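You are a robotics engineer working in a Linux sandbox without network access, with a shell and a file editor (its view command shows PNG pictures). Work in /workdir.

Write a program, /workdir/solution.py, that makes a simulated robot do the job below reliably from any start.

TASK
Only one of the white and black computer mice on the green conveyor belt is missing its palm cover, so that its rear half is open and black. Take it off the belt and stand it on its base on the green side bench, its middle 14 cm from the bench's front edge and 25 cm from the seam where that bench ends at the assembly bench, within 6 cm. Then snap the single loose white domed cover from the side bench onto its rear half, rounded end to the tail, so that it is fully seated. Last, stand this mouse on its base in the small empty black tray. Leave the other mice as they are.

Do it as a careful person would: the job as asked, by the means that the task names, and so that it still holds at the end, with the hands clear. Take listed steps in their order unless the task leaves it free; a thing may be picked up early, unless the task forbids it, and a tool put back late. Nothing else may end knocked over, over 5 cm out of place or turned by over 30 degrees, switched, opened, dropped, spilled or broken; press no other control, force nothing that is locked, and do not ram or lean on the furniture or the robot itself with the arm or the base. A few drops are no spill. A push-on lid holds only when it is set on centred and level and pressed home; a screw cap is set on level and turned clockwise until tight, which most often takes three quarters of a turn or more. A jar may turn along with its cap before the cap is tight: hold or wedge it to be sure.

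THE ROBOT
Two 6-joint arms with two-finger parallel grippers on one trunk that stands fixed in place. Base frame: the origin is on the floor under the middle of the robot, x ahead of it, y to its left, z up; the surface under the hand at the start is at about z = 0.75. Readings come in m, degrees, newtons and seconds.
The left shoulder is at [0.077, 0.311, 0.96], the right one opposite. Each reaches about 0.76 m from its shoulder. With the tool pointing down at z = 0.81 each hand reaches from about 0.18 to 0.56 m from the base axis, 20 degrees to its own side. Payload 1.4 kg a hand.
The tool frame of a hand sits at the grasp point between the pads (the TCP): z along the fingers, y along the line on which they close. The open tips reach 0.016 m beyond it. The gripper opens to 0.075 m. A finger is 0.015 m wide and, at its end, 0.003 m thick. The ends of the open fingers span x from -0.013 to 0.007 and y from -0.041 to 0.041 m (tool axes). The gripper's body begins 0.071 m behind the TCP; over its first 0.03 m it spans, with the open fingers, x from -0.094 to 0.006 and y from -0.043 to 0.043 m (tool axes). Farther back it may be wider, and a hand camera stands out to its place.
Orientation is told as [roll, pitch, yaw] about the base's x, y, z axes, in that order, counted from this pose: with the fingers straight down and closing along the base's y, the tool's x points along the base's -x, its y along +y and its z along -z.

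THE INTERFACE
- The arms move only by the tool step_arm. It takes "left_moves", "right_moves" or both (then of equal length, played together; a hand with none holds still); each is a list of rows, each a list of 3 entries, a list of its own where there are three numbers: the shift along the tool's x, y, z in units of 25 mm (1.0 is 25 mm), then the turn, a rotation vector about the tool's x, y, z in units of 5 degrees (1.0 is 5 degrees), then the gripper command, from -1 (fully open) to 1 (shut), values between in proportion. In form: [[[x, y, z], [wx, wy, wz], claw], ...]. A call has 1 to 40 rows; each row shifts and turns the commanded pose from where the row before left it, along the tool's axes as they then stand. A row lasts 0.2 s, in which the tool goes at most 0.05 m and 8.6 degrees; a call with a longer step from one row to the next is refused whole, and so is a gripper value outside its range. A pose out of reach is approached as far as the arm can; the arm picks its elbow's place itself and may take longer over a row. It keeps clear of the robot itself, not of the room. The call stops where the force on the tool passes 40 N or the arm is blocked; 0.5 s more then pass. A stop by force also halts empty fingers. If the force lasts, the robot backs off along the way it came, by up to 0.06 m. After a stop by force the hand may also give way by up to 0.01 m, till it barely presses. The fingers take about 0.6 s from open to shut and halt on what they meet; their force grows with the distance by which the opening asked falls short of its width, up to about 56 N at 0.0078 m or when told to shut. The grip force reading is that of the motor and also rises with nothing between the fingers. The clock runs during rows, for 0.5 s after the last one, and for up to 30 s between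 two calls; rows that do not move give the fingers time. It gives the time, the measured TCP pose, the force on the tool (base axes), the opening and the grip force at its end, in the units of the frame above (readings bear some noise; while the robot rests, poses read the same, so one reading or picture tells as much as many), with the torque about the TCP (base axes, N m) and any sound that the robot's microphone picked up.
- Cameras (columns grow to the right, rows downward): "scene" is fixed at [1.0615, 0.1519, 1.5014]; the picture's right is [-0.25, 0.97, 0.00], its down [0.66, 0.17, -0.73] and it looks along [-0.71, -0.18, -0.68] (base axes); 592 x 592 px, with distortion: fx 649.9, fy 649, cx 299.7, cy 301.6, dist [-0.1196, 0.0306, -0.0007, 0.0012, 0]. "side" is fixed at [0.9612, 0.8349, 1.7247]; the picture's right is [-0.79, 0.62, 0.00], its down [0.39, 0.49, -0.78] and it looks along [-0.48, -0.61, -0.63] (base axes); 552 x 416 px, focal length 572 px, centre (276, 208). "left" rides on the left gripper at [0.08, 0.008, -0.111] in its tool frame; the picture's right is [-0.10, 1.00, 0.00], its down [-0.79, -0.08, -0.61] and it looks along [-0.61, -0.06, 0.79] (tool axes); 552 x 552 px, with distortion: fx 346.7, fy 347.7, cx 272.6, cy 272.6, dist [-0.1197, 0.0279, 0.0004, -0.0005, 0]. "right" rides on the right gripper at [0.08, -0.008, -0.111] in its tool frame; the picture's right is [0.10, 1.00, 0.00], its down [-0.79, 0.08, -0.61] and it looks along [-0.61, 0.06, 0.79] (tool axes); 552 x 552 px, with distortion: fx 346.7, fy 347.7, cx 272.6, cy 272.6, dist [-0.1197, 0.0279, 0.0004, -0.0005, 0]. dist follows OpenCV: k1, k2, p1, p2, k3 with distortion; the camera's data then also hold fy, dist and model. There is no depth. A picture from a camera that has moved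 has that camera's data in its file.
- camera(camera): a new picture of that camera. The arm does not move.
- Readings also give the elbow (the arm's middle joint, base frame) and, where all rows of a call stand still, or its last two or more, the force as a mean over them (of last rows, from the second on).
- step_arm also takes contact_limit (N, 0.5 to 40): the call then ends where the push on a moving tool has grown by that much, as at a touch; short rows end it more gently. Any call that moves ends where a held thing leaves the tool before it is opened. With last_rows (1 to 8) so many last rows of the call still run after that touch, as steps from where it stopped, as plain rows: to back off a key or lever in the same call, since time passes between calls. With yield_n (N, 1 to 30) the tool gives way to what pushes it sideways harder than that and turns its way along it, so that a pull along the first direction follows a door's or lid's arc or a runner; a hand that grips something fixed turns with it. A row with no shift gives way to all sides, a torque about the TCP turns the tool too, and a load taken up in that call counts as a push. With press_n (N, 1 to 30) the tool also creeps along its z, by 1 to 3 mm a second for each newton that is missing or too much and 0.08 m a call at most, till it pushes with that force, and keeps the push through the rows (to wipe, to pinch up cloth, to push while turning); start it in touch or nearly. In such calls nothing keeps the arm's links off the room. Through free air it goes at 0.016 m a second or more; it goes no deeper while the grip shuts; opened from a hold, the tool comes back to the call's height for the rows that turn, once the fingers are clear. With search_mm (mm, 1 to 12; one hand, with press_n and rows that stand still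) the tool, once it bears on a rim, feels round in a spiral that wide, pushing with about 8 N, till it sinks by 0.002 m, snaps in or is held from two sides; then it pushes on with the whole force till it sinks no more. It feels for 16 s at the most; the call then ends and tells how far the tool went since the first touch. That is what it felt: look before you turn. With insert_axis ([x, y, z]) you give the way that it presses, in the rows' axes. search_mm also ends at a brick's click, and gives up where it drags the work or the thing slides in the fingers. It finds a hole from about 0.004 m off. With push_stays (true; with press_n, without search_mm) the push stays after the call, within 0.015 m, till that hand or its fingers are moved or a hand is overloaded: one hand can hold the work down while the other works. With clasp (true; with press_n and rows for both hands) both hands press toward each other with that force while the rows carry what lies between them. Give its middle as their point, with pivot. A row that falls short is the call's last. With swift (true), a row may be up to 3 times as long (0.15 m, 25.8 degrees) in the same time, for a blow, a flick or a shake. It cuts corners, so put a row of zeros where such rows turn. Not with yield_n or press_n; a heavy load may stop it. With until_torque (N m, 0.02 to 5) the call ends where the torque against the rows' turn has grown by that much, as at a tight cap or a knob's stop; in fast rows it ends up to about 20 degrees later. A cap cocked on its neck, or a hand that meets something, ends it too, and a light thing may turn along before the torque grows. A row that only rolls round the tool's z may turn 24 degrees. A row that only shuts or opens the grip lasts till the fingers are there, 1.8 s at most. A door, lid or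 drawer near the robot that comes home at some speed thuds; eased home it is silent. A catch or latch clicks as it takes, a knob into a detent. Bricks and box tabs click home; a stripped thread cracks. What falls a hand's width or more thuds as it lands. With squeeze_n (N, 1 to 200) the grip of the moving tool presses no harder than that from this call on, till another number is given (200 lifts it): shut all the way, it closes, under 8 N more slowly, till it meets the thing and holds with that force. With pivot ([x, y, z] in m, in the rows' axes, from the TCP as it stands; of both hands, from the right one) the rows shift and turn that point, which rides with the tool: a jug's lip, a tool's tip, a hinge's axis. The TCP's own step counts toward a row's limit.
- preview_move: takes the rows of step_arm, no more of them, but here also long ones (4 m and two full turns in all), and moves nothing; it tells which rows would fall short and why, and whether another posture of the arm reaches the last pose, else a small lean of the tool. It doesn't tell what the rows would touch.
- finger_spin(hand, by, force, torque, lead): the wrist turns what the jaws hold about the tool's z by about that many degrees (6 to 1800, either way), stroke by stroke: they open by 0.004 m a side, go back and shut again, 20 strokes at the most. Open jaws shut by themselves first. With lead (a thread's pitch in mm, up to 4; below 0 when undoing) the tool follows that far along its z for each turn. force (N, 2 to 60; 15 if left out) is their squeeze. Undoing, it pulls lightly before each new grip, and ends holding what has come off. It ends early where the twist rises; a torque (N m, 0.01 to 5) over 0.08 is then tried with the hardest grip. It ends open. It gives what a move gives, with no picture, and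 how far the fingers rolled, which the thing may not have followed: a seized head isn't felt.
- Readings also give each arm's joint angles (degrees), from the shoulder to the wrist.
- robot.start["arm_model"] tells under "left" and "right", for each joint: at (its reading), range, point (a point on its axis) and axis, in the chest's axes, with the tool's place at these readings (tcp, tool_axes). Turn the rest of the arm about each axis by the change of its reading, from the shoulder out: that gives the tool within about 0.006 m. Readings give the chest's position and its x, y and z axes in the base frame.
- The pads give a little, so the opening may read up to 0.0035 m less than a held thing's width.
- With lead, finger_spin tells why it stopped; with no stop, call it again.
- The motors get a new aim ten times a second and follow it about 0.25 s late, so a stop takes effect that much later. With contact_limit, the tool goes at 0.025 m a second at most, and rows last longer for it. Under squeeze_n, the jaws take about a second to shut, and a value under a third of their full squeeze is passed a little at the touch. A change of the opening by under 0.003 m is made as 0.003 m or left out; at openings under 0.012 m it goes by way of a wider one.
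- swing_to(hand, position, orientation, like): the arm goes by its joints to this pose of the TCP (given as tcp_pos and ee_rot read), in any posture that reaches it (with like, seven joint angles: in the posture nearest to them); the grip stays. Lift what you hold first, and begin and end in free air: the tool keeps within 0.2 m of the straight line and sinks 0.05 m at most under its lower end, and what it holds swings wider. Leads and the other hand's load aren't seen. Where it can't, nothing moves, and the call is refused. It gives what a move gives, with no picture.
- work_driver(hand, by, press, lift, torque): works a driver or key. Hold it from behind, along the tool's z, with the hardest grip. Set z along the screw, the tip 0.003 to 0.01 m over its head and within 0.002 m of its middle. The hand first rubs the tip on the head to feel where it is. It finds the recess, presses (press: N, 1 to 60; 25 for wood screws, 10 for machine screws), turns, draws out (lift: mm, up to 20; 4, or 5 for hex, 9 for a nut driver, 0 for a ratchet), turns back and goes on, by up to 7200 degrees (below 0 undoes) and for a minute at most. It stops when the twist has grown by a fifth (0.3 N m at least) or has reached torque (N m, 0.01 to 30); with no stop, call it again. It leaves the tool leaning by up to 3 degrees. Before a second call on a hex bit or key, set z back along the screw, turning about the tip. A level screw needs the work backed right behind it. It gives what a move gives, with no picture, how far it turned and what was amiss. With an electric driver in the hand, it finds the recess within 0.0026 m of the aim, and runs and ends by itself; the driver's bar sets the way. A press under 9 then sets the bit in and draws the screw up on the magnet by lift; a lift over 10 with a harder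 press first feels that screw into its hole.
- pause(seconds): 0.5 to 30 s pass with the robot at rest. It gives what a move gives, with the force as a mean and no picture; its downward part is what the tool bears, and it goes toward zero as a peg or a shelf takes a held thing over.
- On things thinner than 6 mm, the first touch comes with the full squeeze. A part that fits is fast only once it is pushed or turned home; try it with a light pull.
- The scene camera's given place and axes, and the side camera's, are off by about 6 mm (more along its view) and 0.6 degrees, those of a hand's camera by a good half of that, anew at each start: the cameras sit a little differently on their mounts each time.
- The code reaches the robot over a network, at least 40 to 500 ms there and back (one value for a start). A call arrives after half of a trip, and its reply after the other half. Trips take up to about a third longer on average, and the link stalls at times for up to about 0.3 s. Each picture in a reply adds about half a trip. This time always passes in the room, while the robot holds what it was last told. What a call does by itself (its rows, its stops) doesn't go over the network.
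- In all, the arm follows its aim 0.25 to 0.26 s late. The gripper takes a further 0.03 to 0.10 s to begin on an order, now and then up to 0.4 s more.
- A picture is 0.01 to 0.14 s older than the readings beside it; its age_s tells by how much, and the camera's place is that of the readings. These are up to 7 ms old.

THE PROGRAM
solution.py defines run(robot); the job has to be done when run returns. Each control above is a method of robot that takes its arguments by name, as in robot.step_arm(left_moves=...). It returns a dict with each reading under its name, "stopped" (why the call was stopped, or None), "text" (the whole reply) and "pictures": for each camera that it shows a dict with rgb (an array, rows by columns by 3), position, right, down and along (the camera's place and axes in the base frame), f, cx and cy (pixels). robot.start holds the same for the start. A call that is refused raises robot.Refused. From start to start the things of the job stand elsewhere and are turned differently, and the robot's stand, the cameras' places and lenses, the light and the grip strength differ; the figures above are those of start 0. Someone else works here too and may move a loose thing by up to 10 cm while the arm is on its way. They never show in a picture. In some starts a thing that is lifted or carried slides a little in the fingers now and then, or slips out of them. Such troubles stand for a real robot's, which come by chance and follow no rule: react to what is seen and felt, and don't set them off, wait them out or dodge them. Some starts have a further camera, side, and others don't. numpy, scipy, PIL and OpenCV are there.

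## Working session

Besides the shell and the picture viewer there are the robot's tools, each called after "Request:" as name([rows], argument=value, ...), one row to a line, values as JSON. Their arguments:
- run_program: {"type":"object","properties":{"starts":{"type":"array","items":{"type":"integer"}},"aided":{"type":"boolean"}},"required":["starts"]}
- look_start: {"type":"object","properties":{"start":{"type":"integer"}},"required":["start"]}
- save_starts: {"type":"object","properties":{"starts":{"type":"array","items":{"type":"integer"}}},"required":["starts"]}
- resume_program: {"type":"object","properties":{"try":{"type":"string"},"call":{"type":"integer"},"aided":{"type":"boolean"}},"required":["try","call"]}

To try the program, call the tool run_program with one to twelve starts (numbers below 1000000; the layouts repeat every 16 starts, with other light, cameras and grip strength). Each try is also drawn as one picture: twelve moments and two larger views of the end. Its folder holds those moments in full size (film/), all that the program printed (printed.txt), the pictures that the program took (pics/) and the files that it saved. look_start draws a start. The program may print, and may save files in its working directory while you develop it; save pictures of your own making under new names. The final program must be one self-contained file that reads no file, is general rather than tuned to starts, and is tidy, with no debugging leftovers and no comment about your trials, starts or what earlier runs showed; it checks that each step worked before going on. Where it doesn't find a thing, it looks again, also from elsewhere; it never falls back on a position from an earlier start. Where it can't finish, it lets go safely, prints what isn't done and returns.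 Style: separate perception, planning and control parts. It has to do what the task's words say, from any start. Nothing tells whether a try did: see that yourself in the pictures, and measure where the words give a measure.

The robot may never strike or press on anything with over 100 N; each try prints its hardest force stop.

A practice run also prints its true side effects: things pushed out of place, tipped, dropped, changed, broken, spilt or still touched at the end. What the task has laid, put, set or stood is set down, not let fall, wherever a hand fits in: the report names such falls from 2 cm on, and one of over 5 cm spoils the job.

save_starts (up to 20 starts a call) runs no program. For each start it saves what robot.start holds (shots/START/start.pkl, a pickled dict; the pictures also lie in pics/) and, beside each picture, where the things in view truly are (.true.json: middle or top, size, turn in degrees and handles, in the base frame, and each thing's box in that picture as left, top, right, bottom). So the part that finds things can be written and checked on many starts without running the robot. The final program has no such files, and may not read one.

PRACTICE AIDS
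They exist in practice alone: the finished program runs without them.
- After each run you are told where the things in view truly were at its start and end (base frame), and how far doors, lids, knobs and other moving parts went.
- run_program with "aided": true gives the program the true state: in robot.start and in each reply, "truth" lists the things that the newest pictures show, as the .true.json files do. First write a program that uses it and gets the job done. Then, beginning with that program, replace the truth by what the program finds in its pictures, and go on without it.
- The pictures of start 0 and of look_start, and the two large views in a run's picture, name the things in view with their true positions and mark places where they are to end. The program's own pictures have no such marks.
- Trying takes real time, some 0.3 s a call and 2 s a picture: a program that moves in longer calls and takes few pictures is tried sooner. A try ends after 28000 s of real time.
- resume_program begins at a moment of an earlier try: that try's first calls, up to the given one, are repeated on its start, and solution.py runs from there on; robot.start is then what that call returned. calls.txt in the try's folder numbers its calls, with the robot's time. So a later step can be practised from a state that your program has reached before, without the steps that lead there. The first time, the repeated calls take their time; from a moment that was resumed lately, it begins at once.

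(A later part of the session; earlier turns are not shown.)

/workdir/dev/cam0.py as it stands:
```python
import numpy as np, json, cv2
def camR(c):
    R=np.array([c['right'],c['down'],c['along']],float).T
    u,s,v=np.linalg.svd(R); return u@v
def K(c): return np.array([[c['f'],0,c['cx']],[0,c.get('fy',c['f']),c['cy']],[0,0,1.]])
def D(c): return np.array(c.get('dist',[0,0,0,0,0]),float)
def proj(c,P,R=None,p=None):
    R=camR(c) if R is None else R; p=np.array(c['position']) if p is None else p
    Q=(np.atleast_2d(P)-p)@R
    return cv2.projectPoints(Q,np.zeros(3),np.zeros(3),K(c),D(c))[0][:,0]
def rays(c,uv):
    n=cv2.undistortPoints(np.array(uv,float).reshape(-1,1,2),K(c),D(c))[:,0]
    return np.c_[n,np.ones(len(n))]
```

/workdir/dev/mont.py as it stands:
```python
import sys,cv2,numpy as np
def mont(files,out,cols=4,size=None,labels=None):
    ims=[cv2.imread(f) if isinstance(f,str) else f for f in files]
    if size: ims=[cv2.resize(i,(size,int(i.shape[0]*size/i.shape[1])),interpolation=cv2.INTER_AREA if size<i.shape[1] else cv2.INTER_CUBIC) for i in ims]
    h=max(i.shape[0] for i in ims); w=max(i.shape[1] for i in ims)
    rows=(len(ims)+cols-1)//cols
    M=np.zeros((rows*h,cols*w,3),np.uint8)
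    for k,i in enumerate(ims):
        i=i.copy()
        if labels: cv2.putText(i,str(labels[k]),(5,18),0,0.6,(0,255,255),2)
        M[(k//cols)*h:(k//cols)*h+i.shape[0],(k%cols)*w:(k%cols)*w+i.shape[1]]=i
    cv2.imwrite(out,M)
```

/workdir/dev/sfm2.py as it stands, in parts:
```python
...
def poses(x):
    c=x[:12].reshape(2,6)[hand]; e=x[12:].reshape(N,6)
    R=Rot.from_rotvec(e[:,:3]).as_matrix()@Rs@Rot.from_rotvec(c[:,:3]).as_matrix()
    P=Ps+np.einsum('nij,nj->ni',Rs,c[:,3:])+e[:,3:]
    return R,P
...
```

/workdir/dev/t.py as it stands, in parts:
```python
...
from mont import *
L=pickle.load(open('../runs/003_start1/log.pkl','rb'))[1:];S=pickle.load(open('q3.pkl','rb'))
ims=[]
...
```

View /workdir/dev/m1.png

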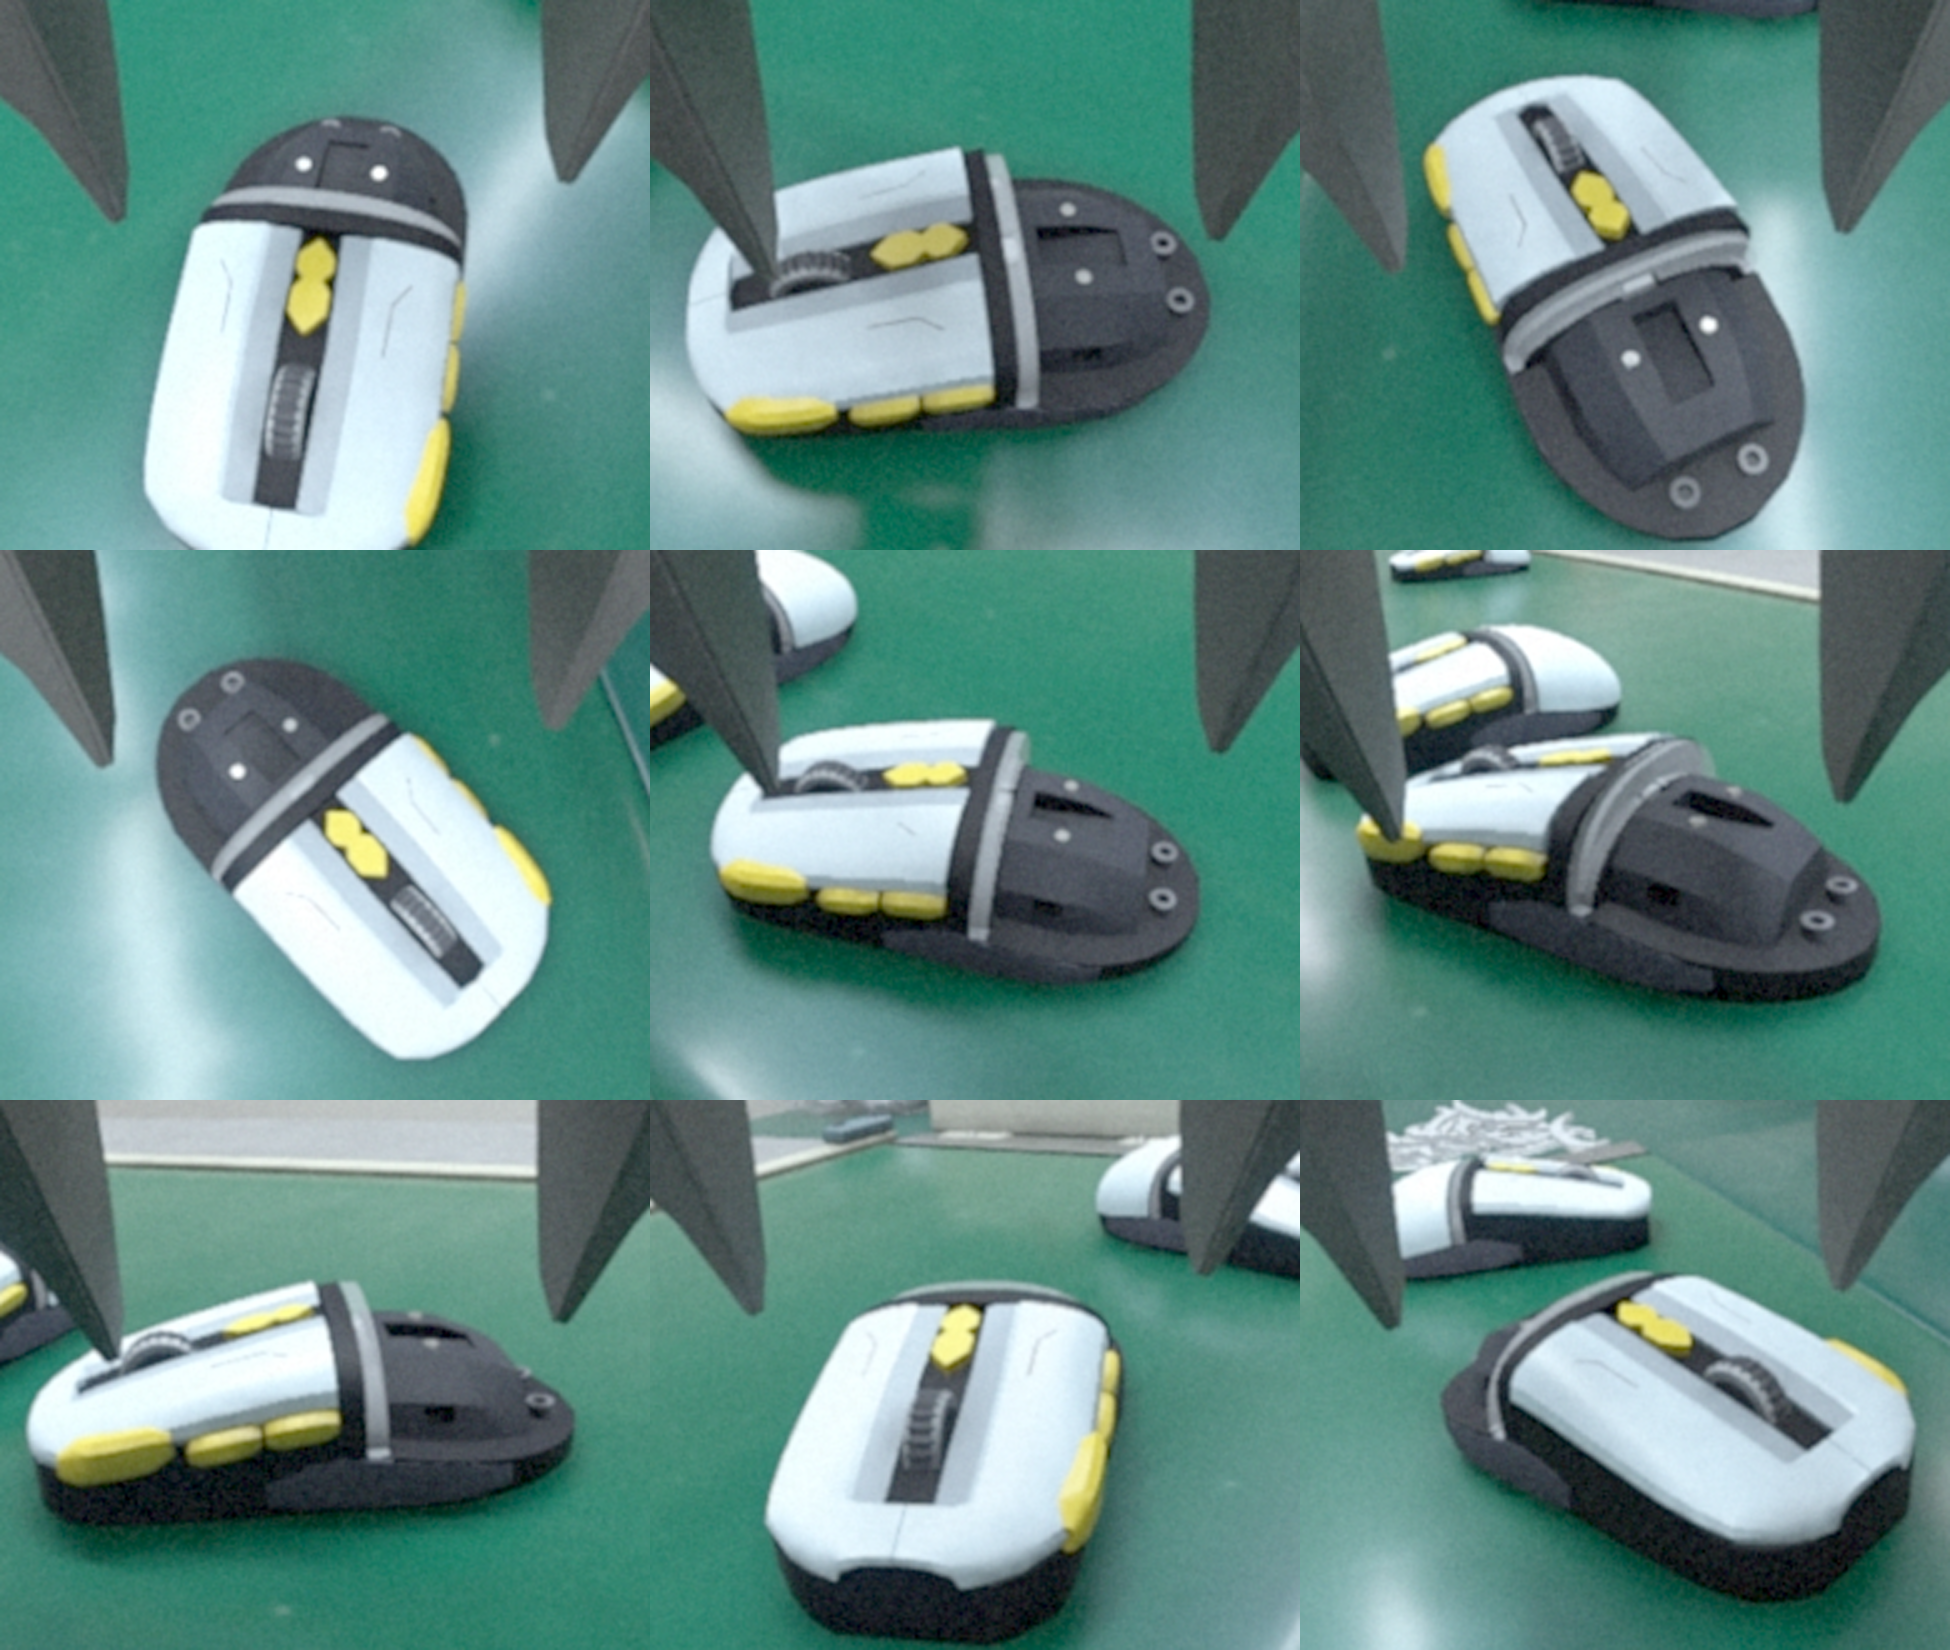

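```bash
cd /workdir/dev; export OMP_NUM_THREADS=1 OPENBLAS_NUM_THREADS=1; cat > hull.py <<'E'
from kin import *
from cam0 import *
from mont import *
import sys
L=pickle.load(open('../runs/003_start1/log.pkl','rb'))[1:];S=pickle.load(open('q3.pkl','rb'))
def fproj(c,Q):
    x=Q[:,0]/Q[:,2];y=Q[:,1]/Q[:,2];r=x*x+y*y;k1,k2,p1,p2,_=c['dist'];s=1+k1*r+k2*r*r
    return np.c_[c['cx']+c['f']*(x*s+2*p1*x*y+p2*(r+2*x*x)),c['cy']+c['fy']*(y*s+p1*(r+2*y*y)+2*p2*x*y)]
def carve(views,o,yaw,gx,gy,gz,green):
    Rm=Rot.from_euler('z',yaw,degrees=True).as_matrix()
    G=np.stack(np.meshgrid(gx,gy,gz,indexing='ij'),-1).reshape(-1,3).astype(np.float32)/1000
    W=G@Rm.T+o; cnt=np.zeros(len(G),np.int8); idx=np.arange(len(G))
    for n in views:
        c=L[n]['cam']; g=green(c['rgb'].astype(np.float32))
        u=np.clip(np.round(fproj(c,(W[idx]-S['P'][n])@S['R'][n])).astype(int),0,551)
        cnt[idx]+=g[u[:,1],u[:,0]]; idx=idx[cnt[idx]<2]
    return (cnt<2).reshape(len(gx),len(gy),len(gz)),Rm
def ortho(V,views,o,Rm,gs,ax,sg):
    Vv=np.moveaxis(V,ax,2); Vv=Vv[:,:,::-1] if sg>0 else Vv
    has=Vv.any(2); k=Vv.argmax(2); g=[gs[a] for a in range(3) if a!=ax]; gd=gs[ax][::-1] if sg>0 else gs[ax]
    A,B=np.meshgrid(*g,indexing='ij'); C=[A,B]; C.insert(ax,gd[k]); P=np.stack(C,-1).reshape(-1,3)/1000@Rm.T+o
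    d=Rm[:,ax]*sg; sc=[np.dot(d,(S['P'][n]-o)/np.linalg.norm(S['P'][n]-o)) for n in views]
    cols=[]
    for j in np.argsort(sc)[::-1][:3]:
        n=views[j];c=L[n]['cam'];u=fproj(c,(P-S['P'][n])@S['R'][n]).astype(np.float32).reshape(*A.shape,2)
        cols.append(cv2.remap(c['rgb'],u[...,0],u[...,1],cv2.INTER_LINEAR))
    im=(255*(np.median(cols,0)/255)**.7).astype(np.uint8)[:,:,::-1].copy(); im[~has]=(60,120,60)
    if ax!=2: im=im.transpose(1,0,2)[::-1]; gu,gv=g[0],g[1][::-1]
    else: gu,gv=g[1],g[0]
    im=cv2.resize(im,None,fx=3,fy=3,interpolation=cv2.INTER_LINEAR)
    for i,v in enumerate(gu):
        if v%10==0: im[::3,3*i+1]=(0,0,255); cv2.putText(im,str(int(v)),(3*i,12),0,.4,(255,255,0))
    for i,v in enumerate(gv):
        if v%10==0: im[3*i+1,::3]=(0,0,255); cv2.putText(im,str(int(v)),(0,3*i),0,.4,(255,255,0))
    return im
if __name__=='__main__':
    gs=[np.arange(-42,42,.5),np.arange(-72,72,.5),np.arange(-6,46,.5)]
    gr=lambda a:((a[...,1]-a[...,0])/(a[...,1]+a[...,0]+20)>0.17)&(a[...,1]>a[...,2]-8)
    o=np.array([.527,.21,.753]);vs=list(range(40))
    V,Rm=carve(vs,o,-153,*gs,gr)
    a=[ortho(V,vs,o,Rm,gs,*k) for k in [(2,1),(0,1),(0,-1),(1,-1)]]
    gs=[np.arange(-42,42,.5),np.arange(-36,36,.5),np.arange(-6,46,.5)]
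    o=np.array([.29,-.02,.75]);vs=list(range(40,83))
    V,Rm=carve(vs,o,-90,*gs,lambda a:a[...,0]<0.6*a[...,1])
    b=[ortho(V,vs,o,Rm,gs,*k) for k in [(2,1),(0,1),(1,1)]]
    M=np.zeros((1150,1880,3),np.uint8)
    def put(i,y,x): M[y:y+i.shape[0],x:x+i.shape[1]]=i
    put(a[0],0,0);put(a[1],510,0);put(a[2],830,0);put(a[3],0,870);put(b[0],320,870);put(b[1],830,870);put(b[2],830,1320)
    cv2.imwrite('m1.png',M)
E
time python3 hull.py
```

```text
real	0m26.529s
user	0m13.961s
sys	0m12.490s
```

View /workdir/dev/m1.png

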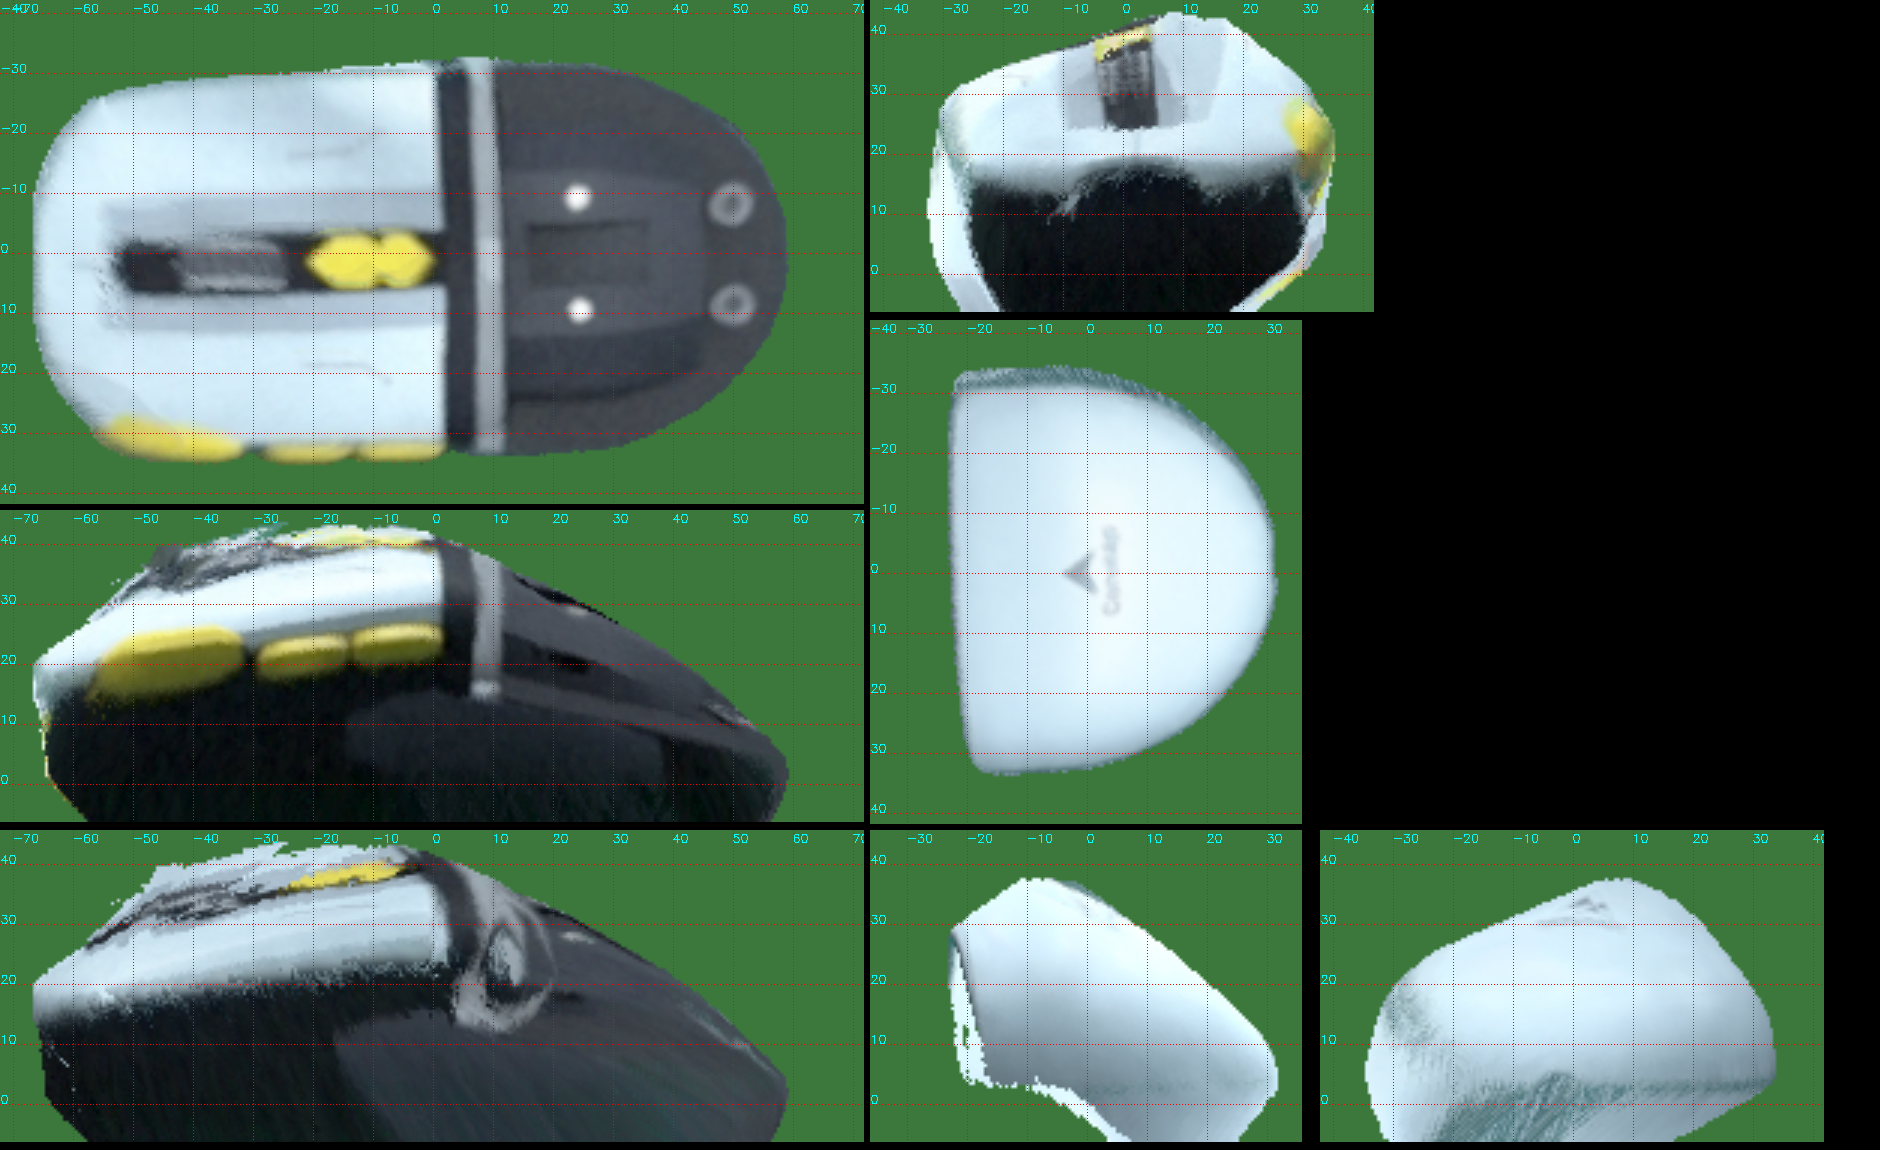

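```bash
cd /workdir/dev; mkdir -p src; cat > src/10_geom.py <<'E'
import time

import cv2
import numpy as np
from scipy.interpolate import PchipInterpolator
from scipy.spatial.transform import Rotation

MM = 0.001
UP = np.array([0.0, 0.0, 1.0])


# ======================================================================================
# Geometry: poses are 4 x 4 matrices, lengths are metres, angles are degrees
# ======================================================================================

def pose(position=(0, 0, 0), rotation=None):
    T = np.eye(4)
    T[:3, 3] = position
    if rotation is not None:
        T[:3, :3] = rotation
    return T


def turn(axes, angles):
    return Rotation.from_euler(axes, angles, degrees=True).as_matrix()


def rotvec(R):
    return Rotation.from_matrix(R[:3, :3]).as_rotvec(degrees=True)


def from_rotvec(v):
    return Rotation.from_rotvec(v, degrees=True).as_matrix()


def inv(T):
    return pose(-T[:3, :3].T @ T[:3, 3], T[:3, :3].T)


def apply(T, points):
    return np.asarray(points) @ T[:3, :3].T + T[:3, 3]


def shifted(T, by):
    return pose(T[:3, 3] + by, T[:3, :3])


def unit(v):
    v = np.asarray(v, float)
    return v / np.maximum(np.linalg.norm(v, axis=-1, keepdims=True), 1e-12)


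def wrap(angle):
    return (angle + 180.0) % 360.0 - 180.0


def yaw_of(T):
    return np.degrees(np.arctan2(T[1, 0], T[0, 0]))


def lean_of(T):
    return np.degrees(np.arccos(np.clip(T[2, 2], -1, 1)))


def flat_pose(x, y, z, yaw):
    return pose((x, y, z), turn("z", yaw))


def gap_between(A, B):
    """Distance and angle between two poses."""
    return np.linalg.norm(A[:3, 3] - B[:3, 3]), np.linalg.norm(rotvec(inv(A) @ B))


E
cat > src/30_view.py <<'E'
# ======================================================================================
# Perception: pictures, and the fit of a shape's edges to them
# ======================================================================================

class View:
    """One picture with its lens; `T` is the camera's pose as reported."""

    def __init__(self, picture):
        self.rgb = np.asarray(picture["rgb"], np.float32)
        axes = np.array([picture["right"], picture["down"], picture["along"]], float).T
        self.T = pose(picture["position"], Rotation.from_matrix(axes).as_matrix())
        self.focal = np.array([picture["f"], picture.get("fy") or picture["f"]], float)
        self.centre = np.array([picture["cx"], picture["cy"]], float)
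        dist = picture.get("dist")
        self.dist = np.zeros(5) if dist is None else np.array(dist, float)
        self.size = np.array(self.rgb.shape[1::-1])
        self.hidden = np.zeros(self.rgb.shape[:2], np.uint8)
        r, g, b = cv2.split(cv2.GaussianBlur(self.rgb, (0, 0), 0.6))
        self.channels = {
            "white": np.minimum(r, b),
            "yellow": np.minimum(r, g) - b,
            "dark": -20 * np.sqrt(np.maximum(g - 0.8 * r, 0) + 4),
            "slot": -np.minimum(r, b),
        }

    def pixels(self, Q):
        """Pixels of points given in the camera's frame."""
        n = Q[..., :2] / np.maximum(Q[..., 2:], 0.01)
        x, y = n[..., 0], n[..., 1]
        r2 = np.minimum(x * x + y * y, 2.0)
        k1, k2, p1, p2, k3 = self.dist
        s = 1 + r2 * (k1 + r2 * (k2 + r2 * k3))
        d = np.stack([x * s + 2 * p1 * x * y + p2 * (r2 + 2 * x * x),
                      y * s + p1 * (r2 + 2 * y * y) + 2 * p2 * x * y], -1)
        return d * self.focal + self.centre

    def rays(self, uv):
        """Directions, in the camera's frame, of the given pixels."""
        K = np.array([[self.focal[0], 0, self.centre[0]], [0, self.focal[1], self.centre[1]], [0, 0, 1]])
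        n = cv2.undistortPoints(np.asarray(uv, float).reshape(-1, 1, 2), K, self.dist)[:, 0]
        return np.c_[n, np.ones(len(n))]

    def shows(self, uv, hidden=None):
        """Which pixels lie in the picture and are not hidden."""
        hidden = self.hidden if hidden is None else hidden
        ij = np.clip(np.round(uv), 0, self.size - 1).astype(int)
        return ((uv > 2) & (uv < self.size - 3)).all(-1) & (hidden[ij[..., 1], ij[..., 0]] == 0)

    def silhouette(self, Q, margin, mask=None):
        """Mask of the convex body with the points Q (camera's frame), grown by a margin in pixels."""
        mask = np.zeros_like(self.hidden) if mask is None else mask
        hull = cv2.convexHull(np.round(np.clip(self.pixels(Q), -3000, 3000)).astype(np.int32))
        cv2.fillConvexPoly(mask, hull, 1)
        if margin:
            cv2.polylines(mask, [hull], True, 1, 2 * int(margin))
        return mask


def sample(image, uv):
    uv = np.asarray(uv, np.float32)
    return cv2.remap(image, uv[..., 0], uv[..., 1], cv2.INTER_LINEAR, borderMode=cv2.BORDER_REPLICATE)


def outline(view, part, T, spacing):
    """Points on a part's visible edges, each as two indices and a blend, with outward normals."""
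    Q = apply(T, part.points)
    uv = view.pixels(Q)
    a = cv2.convexHull(uv.astype(np.float32), returnPoints=False)[:, 0]
    b = np.roll(a, -1)
    normal = unit((uv[b] - uv[a]) @ [[0, -1], [1, 0]])
    normal *= np.sign(np.sum(normal * (uv[a] - uv.mean(0)), 1))[:, None]
    keep = ~(part.open[a] & part.open[b])
    a, b, normal = a[keep], b[keep], normal[keep]
    if part.ring is not None:
        i, j, inner = part.ring[:-1], part.ring[1:], part.inner[:-1]
        surface = unit(np.cross(Q[j] - Q[i], Q[inner] - Q[i]))
        surface *= np.sign(np.sum(surface * (Q[i] - Q.mean(0)), 1))[:, None]
        facing = np.sum(surface * unit(Q[i]), 1) < -0.12
        across = unit((uv[j] - uv[i]) @ [[0, -1], [1, 0]])
        across *= np.sign(np.sum(across * (uv[i] - uv[inner]), 1))[:, None]
        a, b, normal = np.r_[a, i[facing]], np.r_[b, j[facing]], np.r_[normal, across[facing]]
    length = np.minimum(np.linalg.norm(uv[b] - uv[a], axis=1), 600)
    ends = np.cumsum(length)
    along = np.arange(spacing / 2, ends[-1] if len(ends) else 0, spacing)
    k = np.searchsorted(ends, along)
    return a[k], b[k], 1 - (ends[k] - along) / length[k], normal[k]


def find_edges(view, shape, T, reach, spacing=3.0):
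    """Searches the picture across each edge of a shape whose pose in the camera's frame is T.

    Returns one record for each part: where its edge points are, and where they were found.
    """
    steps = np.arange(-reach - 1.5, reach + 1.51, 0.5)
    records = []
    for name, part in shape.items():
        if part.colour is None:
            continue
        a, b, t, normal = outline(view, part, T, spacing)
        points = part.points[a] + t[:, None] * (part.points[b] - part.points[a])
        uv = view.pixels(apply(T, points))
        hidden = view.hidden.copy()
        for other in part.behind:
            if other in shape:
                view.silhouette(apply(T, shape[other].points), 2, hidden)
        keep = view.shows(uv, hidden)
        if not keep.any():
            continue
        a, b, t, normal, points, uv = (v[keep] for v in (a, b, t, normal, points, uv))
        line = uv[:, None] + steps[None, :, None] * normal[:, None]
        side = normal[:, None, ::-1] * [1.0, -1.0]
        profile = sum(sample(view.channels[part.colour], line + s * side) for s in (-1, 0, 1)) / 3
        fall = profile[:, :-4] - profile[:, 4:]
        offsets = steps[2:-2]
        peak = (fall[:, 1:-1] >= fall[:, :-2]) & (fall[:, 1:-1] > fall[:, 2:])
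        merit = np.sqrt(np.maximum(fall[:, 1:-1], 0)) * peak * np.exp(-0.5 * (offsets[1:-1] / reach) ** 2)
        k = merit.argmax(1) + 1
        rows = np.arange(len(k))
        before, top, after = fall[rows, k - 1], fall[rows, k], fall[rows, k + 1]
        offset = offsets[k] + 0.25 * (before - after) / np.minimum(before - 2 * top + after, -1e-6)
        strength = np.clip((top - 6) / 24, 0, 1) * (merit.max(1) > 0)
        offset = np.where(strength > 0, offset, 0)
        records.append(dict(name=name, a=a, b=b, t=t, points=points, normal=normal,
                            found=uv + offset[:, None] * normal, strength=strength))
    return records


E
cat > fitmodel.py <<'E'
import pickle,sys,json
exec(open('src/10_geom.py').read()); exec(open('src/30_view.py').read())
class Part:
    def __init__(s,points,colour=None,behind=(),open_end=None):
        g=np.asarray(points,float)*MM
        s.points=g.reshape(-1,3); s.colour=colour; s.behind=behind; s.open=np.zeros(len(s.points),bool); s.ring=None
        if open_end is not None:
            idx=np.arange(len(s.points)).reshape(g.shape[:2]); idx=idx if open_end==0 else idx[::-1]
            s.ring,s.inner=idx[0],idx[1]; s.open[s.ring]=True
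def loft(table,rings=24,around=33):
    t=np.array(table,float); k=np.arange(len(t))
    y,w,lo,hi,n=PchipInterpolator(k,t)(np.linspace(0,k[-1],rings)).T[:,:,None]
    a=np.linspace(0,np.pi,around); c,s=np.cos(a),np.sin(a); r=(abs(c)**n+abs(s)**n)**(-1/n)
    return np.stack([w*r*c,y+0*c,lo+(hi-lo)*r*s],-1)
def mirror(p):
    p=np.array(p,float); return np.r_[p,p*[-1,1,1]]
P0=dict(
 shell=[[-63,9,15,18,3],[-61,18,14,21,3],[-56,25,14,24,3],[-47,28.5,16,27.5,3],[-25,30,19,33,3],[4,31.3,22,37.5,3]],
 # half width, y, height of the base
 base=[[9,-62,13],[19,-58.5,13],[26,-50,13],[28.5,-35,14],[31,-10,15],[32.8,11,15.5],[32.5,22,14],[31,32,12.5],[27,43,10.5],[20,53,9],[10,60,7.5],[0,62.5,7]],
 foot=[[9,-61],[19,-57.5],[25,-49],[27.5,-35],[30,-10],[31.5,11],[31.5,22],[30,32],[26,43],[19,53],[10,59],[0,61.5]],
 strip=[[27,-54,16],[27,-52,22],[31,-45,15],[31,-44,24],[32,-33,18],[33,-20,22],[30,-33,26],[33,2,24],[31,3,21],[31,3,27]],
 speed=[[0,-17.5,35.5],[4,-13,36.2],[4,-1,37.7],[0,3,38.2]],
 slot=[[4.3,-49,27],[4.3,-35,30.8],[4.3,-20,34]],
)
C0=dict(cover=[[14,33,15,38,2.5],[24,32.5,13.4,36.5,2.5],[35,30.5,11.7,33,2.5],[46,25.5,9.9,27,2.5],[55,18,8.5,20,2.5],[61,8.5,7.5,13,2.5],[62.7,1,7.2,8,2.5]])
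def mouse(P):
    b=np.array(P['base']); f=np.array(P['foot'])
    sl=Part(mirror(P['slot']),'slot',('wheel','speed')); sl.open[[2,5]]=True
    return dict(shell=Part(loft(P['shell']),'white',('strip','wheel'),-1),
      base=Part(mirror(np.r_[b,np.c_[f,0*f[:,0]]]),'dark',('shell','strip','arch','hump','cover')),
      strip=Part(P['strip'],'yellow'),speed=Part(mirror(P['speed']),'yellow'),slot=sl,
      wheel=Part(mirror([[3,-44,29],[3,-39,35],[3,-33,37],[3,-27,35],[3,-24,33]])),
      arch=Part(loft([[4,32,15,38,2.8],[13.5,32.7,15,39.3,2.6]],2,13)),
      hump=Part(mirror([[24,14,15],[12,14,33],[12,30,29],[12,44,22],[22,40,12],[13,50,10],[9,55,14]])))
def cover(P):
    t=np.array(P['cover']); t[:,2]=15-0.158*(t[:,0]-14)
    return dict(cover=Part(loft(t),'white',(),0))
def draw(view,shape,T,rec=None,z=3,crop=110):
    c=view.pixels(apply(T,np.concatenate([p.points for p in shape.values()])).mean(0))
    o=np.clip(c.astype(int)-crop,0,view.size-2*crop)
    im=(255*(view.rgb[o[1]:o[1]+2*crop,o[0]:o[0]+2*crop,::-1]/255)**.7).astype(np.uint8); im=cv2.resize(im,None,fx=z,fy=z,interpolation=cv2.INTER_CUBIC)
    for r in rec or find_edges(view,shape,T,3):
        for p,s in zip((view.pixels(apply(T,r['points']))-o+.5)*z-.5,r['strength']): cv2.circle(im,(int(round(p[0])),int(round(p[1]))),1,(0,0,255) if s>0 else (255,0,255),-1)
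    return im
def pack(P): return np.concatenate([np.ravel(v) for v in P.values()]).astype(float)
def unpack(x,P):
    o={};k=0
    for n,v in P.items(): v=np.array(v); o[n]=x[k:k+v.size].reshape(v.shape); k+=v.size
    return o
def delta(d): return pose(d[3:]*MM,from_rotvec(d[:3]))
def fit(build,P,sig,views,Tc,To,which,reaches,vs=(.1,.3),osig=None):
    """views[n], Tc[n] camera poses, To[k] object poses, which = list of (n,k)"""
    x0=pack(P); x=x0.copy(); nx=len(x); No=len(To); N=len(views)
    o=np.zeros((No,6)); c=np.zeros((N,6))
    pw=np.r_[1/sig,np.tile(1/np.array(osig if osig is not None else [5,5,5,10,10,10.]),No),np.tile([1/vs[0]]*3+[1/vs[1]]*3,N)]**2
    for reach in reaches:
        sh=build(unpack(x,P)); dsh=[]
        for i in range(nx):
            y=x.copy();y[i]+=.01;s2=build(unpack(y,P)); dsh.append({k:(s2[k].points-sh[k].points)/.01 for k in sh})
        dP={k:np.array([d[k] for d in dsh]) for k in sh}
        H=np.diag(pw); g=pw*np.r_[x-x0,o.ravel(),c.ravel()]; st={}
        for n,k in which:
            v=views[n]; TT=lambda ok,cn: inv(Tc[n])@To[k]@delta(cn)@delta(ok)
            T=TT(o[k],c[n])
            for r in find_edges(v,sh,T,reach):
                res=lambda T,p: ((v.pixels(apply(T,p))-r['found'])*r['normal']).sum(1)
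                e=res(T,r['points']); Jp=np.stack([(res(T,r['points']+1e-6*a)-e)/1e-6 for a in np.eye(3)],1)
                d=dP[r['name']]; dp=d[:,r['a']]*(1-r['t'])[:,None]+d[:,r['b']]*r['t'][:,None]
                Jx=np.einsum('kni,ni->nk',dp,Jp)
                Jo=np.stack([(res(TT(o[k]+1e-3*a,c[n]),r['points'])-e)/1e-3 for a in np.eye(6)],1)
                J=np.c_[Jx,Jo,Jo]; w=r['strength']/(1+(e/max(.5,reach/4))**2)/1.0**2
                ix=np.r_[np.arange(nx),nx+6*k+np.arange(6),nx+6*No+6*n+np.arange(6)]
                H[np.ix_(ix,ix)]+=J.T@(J*w[:,None]); g[ix]+=J.T@(w*e)
                st.setdefault(r['name'],[]).append(np.where(r['strength']>0,abs(e),9))
        d=-np.linalg.solve(H,g); x+=d[:nx]; o+=d[nx:nx+6*No].reshape(-1,6); c+=d[nx+6*No:].reshape(-1,6)
        print(reach,{k:(round(float(np.median(np.concatenate(v))),2),round(float((np.concatenate(v)<1).mean()),2)) for k,v in st.items()})
    return unpack(x,P),o,c
def finger_mask(L,h):
    ims=np.array([r['cam']['rgb'] for r in L if r['hand']==h]).astype(np.float32)
    m=(np.percentile(ims[...,1]-ims[...,0],70,axis=0)<8).astype(np.uint8); m[:215]=0
    return cv2.dilate(cv2.erode(m,np.ones((2,2))),np.ones((9,9)))
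if __name__=='__main__':
    from mont import mont
    np.set_printoptions(precision=1,suppress=True,linewidth=200)
    L=pickle.load(open('../runs/003_start1/log.pkl','rb'))[1:];S=pickle.load(open('q3.pkl','rb'))
    V=[View(r['cam']) for r in L]; M={h:finger_mask(L,h) for h in('left','right')}
    for v,r in zip(V,L): v.hidden=M[r['hand']].copy()
    Tc=[pose(p,R) for p,R in zip(S['P'],S['R'])]
    To=[flat_pose(.527,.21,.753,-153)@flat_pose(0.0008,-.0028,0,1.3)]
    sig=pack({k:np.ones_like(v,float)*(1.5 if k!='shell' else np.array([1,2,2,2,.5])) for k,v in P0.items()})
    P,o,c=fit(mouse,P0,sig,V[:40],Tc,To,[(n,0) for n in range(40)],[7,6,5,4,4,3,3,2,2,2,2])
    print(o,c.std(0))
    for k,v in P.items(): print(k,np.round(v,1).tolist())
    Tm=To[0]@delta(o[0])
    ims=[draw(V[n],mouse(P),inv(Tc[n])@To[0]@delta(c[n])@delta(o[0]),z=2) for n in [1,4,8,12,15,26,32,39]]
    To=[pose([.29,-.02,.753])@flat_pose(0,0,0,-90)@pose([0,-.0175,0],turn('x',9))@pose([0,-.014,-.015])]
    sig=pack({'cover':np.ones((7,5))*[1,2,1e-3,2,.5]}); sig[0]=1e-3
    C,o,c=fit(cover,C0,sig,V[40:],Tc[40:],To,[(n,0) for n in range(43)],[9,7,6,5,4,4,3,3,2,2,2,2],vs=(.2,.7))
    print(o,c.std(0)); print(np.round(C['cover'],1).tolist())
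    ims+=[draw(V[40+n],cover(C),inv(Tc[40+n])@To[0]@delta(c[n])@delta(o[0]),z=3,crop=73) for n in [4,12,28,34]]
    pickle.dump((P,C,Tm),open('model1.pkl','wb'))
    mont(ims,'m1.png',4)
E
export OMP_NUM_THREADS=1 OPENBLAS_NUM_THREADS=1; time python3 fitmodel.py
```

```text
7 {'shell': (1.1, 0.45), 'base': (1.47, 0.35), 'strip': (1.91, 0.26), 'speed': (2.64, 0.18), 'slot': (3.42, 0.1)}
6 {'shell': (0.25, 0.88), 'base': (0.41, 0.84), 'strip': (0.98, 0.51), 'speed': (0.48, 0.82), 'slot': (0.46, 0.66)}
5 {'shell': (0.21, 0.88), 'base': (0.35, 0.89), 'strip': (0.88, 0.55), 'speed': (0.29, 0.95), 'slot': (0.23, 0.93)}
4 {'shell': (0.2, 0.88), 'base': (0.32, 0.91), 'strip': (0.81, 0.56), 'speed': (0.26, 0.95), 'slot': (0.22, 0.94)}
4 {'shell': (0.2, 0.88), 'base': (0.31, 0.91), 'strip': (0.77, 0.57), 'speed': (0.26, 0.95), 'slot': (0.21, 0.93)}
3 {'shell': (0.2, 0.88), 'base': (0.31, 0.91), 'strip': (0.77, 0.57), 'speed': (0.25, 0.96), 'slot': (0.21, 0.93)}
3 {'shell': (0.2, 0.88), 'base': (0.3, 0.9), 'strip': (0.76, 0.58), 'speed': (0.26, 0.95), 'slot': (0.21, 0.93)}
2 {'shell': (0.2, 0.88), 'base': (0.3, 0.91), 'strip': (0.74, 0.58), 'speed': (0.25, 0.95), 'slot': (0.21, 0.93)}
2 {'shell': (0.2, 0.88), 'base': (0.3, 0.89), 'strip': (0.74, 0.58), 'speed': (0.25, 0.95), 'slot': (0.21, 0.92)}
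2 {'shell': (0.2, 0.88), 'base': (0.3, 0.9), 'strip': (0.75, 0.58), 'speed': (0.24, 0.95), 'slot': (0.21, 0.92)}
2 {'shell': (0.2, 0.88), 'base': (0.31, 0.89), 'strip': (0.75, 0.58), 'speed': (0.25, 0.95), 'slot': (0.21, 0.92)}
[[-0.9 -1.9 -0.1  0.6 -1.2  0.6]] [0.  0.  0.  0.1 0.1 0.2]
shell [[-62.6, 9.6, 16.9, 18.4, 2.8], [-60.4, 17.5, 13.3, 19.3, 3.4], [-56.0, 24.4, 15.0, 20.7, 3.3], [-48.5, 28.9, 16.6, 22.9, 3.1], [-24.5, 30.9, 21.0, 29.7, 3.0], [4.4, 31.1, 24.7, 35.3, 3.1]]
base [[9.0, -62.0, 13.0], [19.9, -59.7, 12.8], [26.8, -54.4, 12.0], [28.5, -35.0, 14.0], [32.3, -10.0, 14.7], [31.5, 10.9, 14.7], [32.6, 21.7, 11.4], [32.2, 33.6, 9.5], [27.9, 45.4, 8.0], [20.7, 55.0, 6.6], [11.8, 61.1, 5.5], [3.6, 63.1, 5.2]]
foot [[13.8, -61.4], [19.8, -58.3], [25.6, -51.9], [27.7, -36.1], [29.6, -9.2], [31.5, 11.0], [32.2, 20.3], [31.3, 33.0], [27.0, 44.4], [20.4, 54.4], [11.9, 61.2], [2.2, 63.6]]
strip [[28.1, -55.6, 14.8], [26.4, -49.5, 21.1], [30.6, -46.9, 12.2], [32.5, -45.4, 20.4], [32.0, -33.0, 18.0], [33.4, -19.4, 18.9], [31.3, -32.8, 24.1], [33.7, 1.5, 24.2], [33.3, 3.7, 21.9], [32.3, 4.5, 25.2]]
speed [[-1.1, -18.3, 31.6], [4.6, -14.0, 31.8], [4.3, -1.1, 34.4], [1.0, 1.9, 35.7]]
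slot [[4.5, -52.3, 20.8], [1.9, -34.2, 28.1], [5.3, -19.2, 29.9]]
9 {'cover': (2.24, 0.2)}
7 {'cover': (0.14, 0.98)}
6 {'cover': (0.09, 0.99)}
5 {'cover': (0.09, 0.99)}
4 {'cover': (0.08, 0.99)}
4 {'cover': (0.08, 0.99)}
3 {'cover': (0.08, 0.99)}
3 {'cover': (0.08, 0.99)}
2 {'cover': (0.08, 0.99)}
2 {'cover': (0.08, 0.99)}
2 {'cover': (0.08, 0.99)}
2 {'cover': (0.08, 0.99)}
[[-1.3  0.8  2.7  0.6 -2.2  1.6]] [0.1 0.  0.  0.3 0.3 0.5]
[[14.0, 33.5, 15.0, 39.2, 2.5], [23.9, 33.6, 13.4, 38.3, 2.7], [33.6, 33.0, 11.7, 36.6, 2.6], [47.0, 28.1, 9.9, 30.5, 2.7], [56.5, 20.4, 8.5, 23.4, 2.6], [62.5, 11.3, 7.5, 15.6, 2.7], [64.5, 3.4, 7.2, 11.4, 2.6]]
real	0m19.014s
user	0m10.902s
sys	0m7.876s
```

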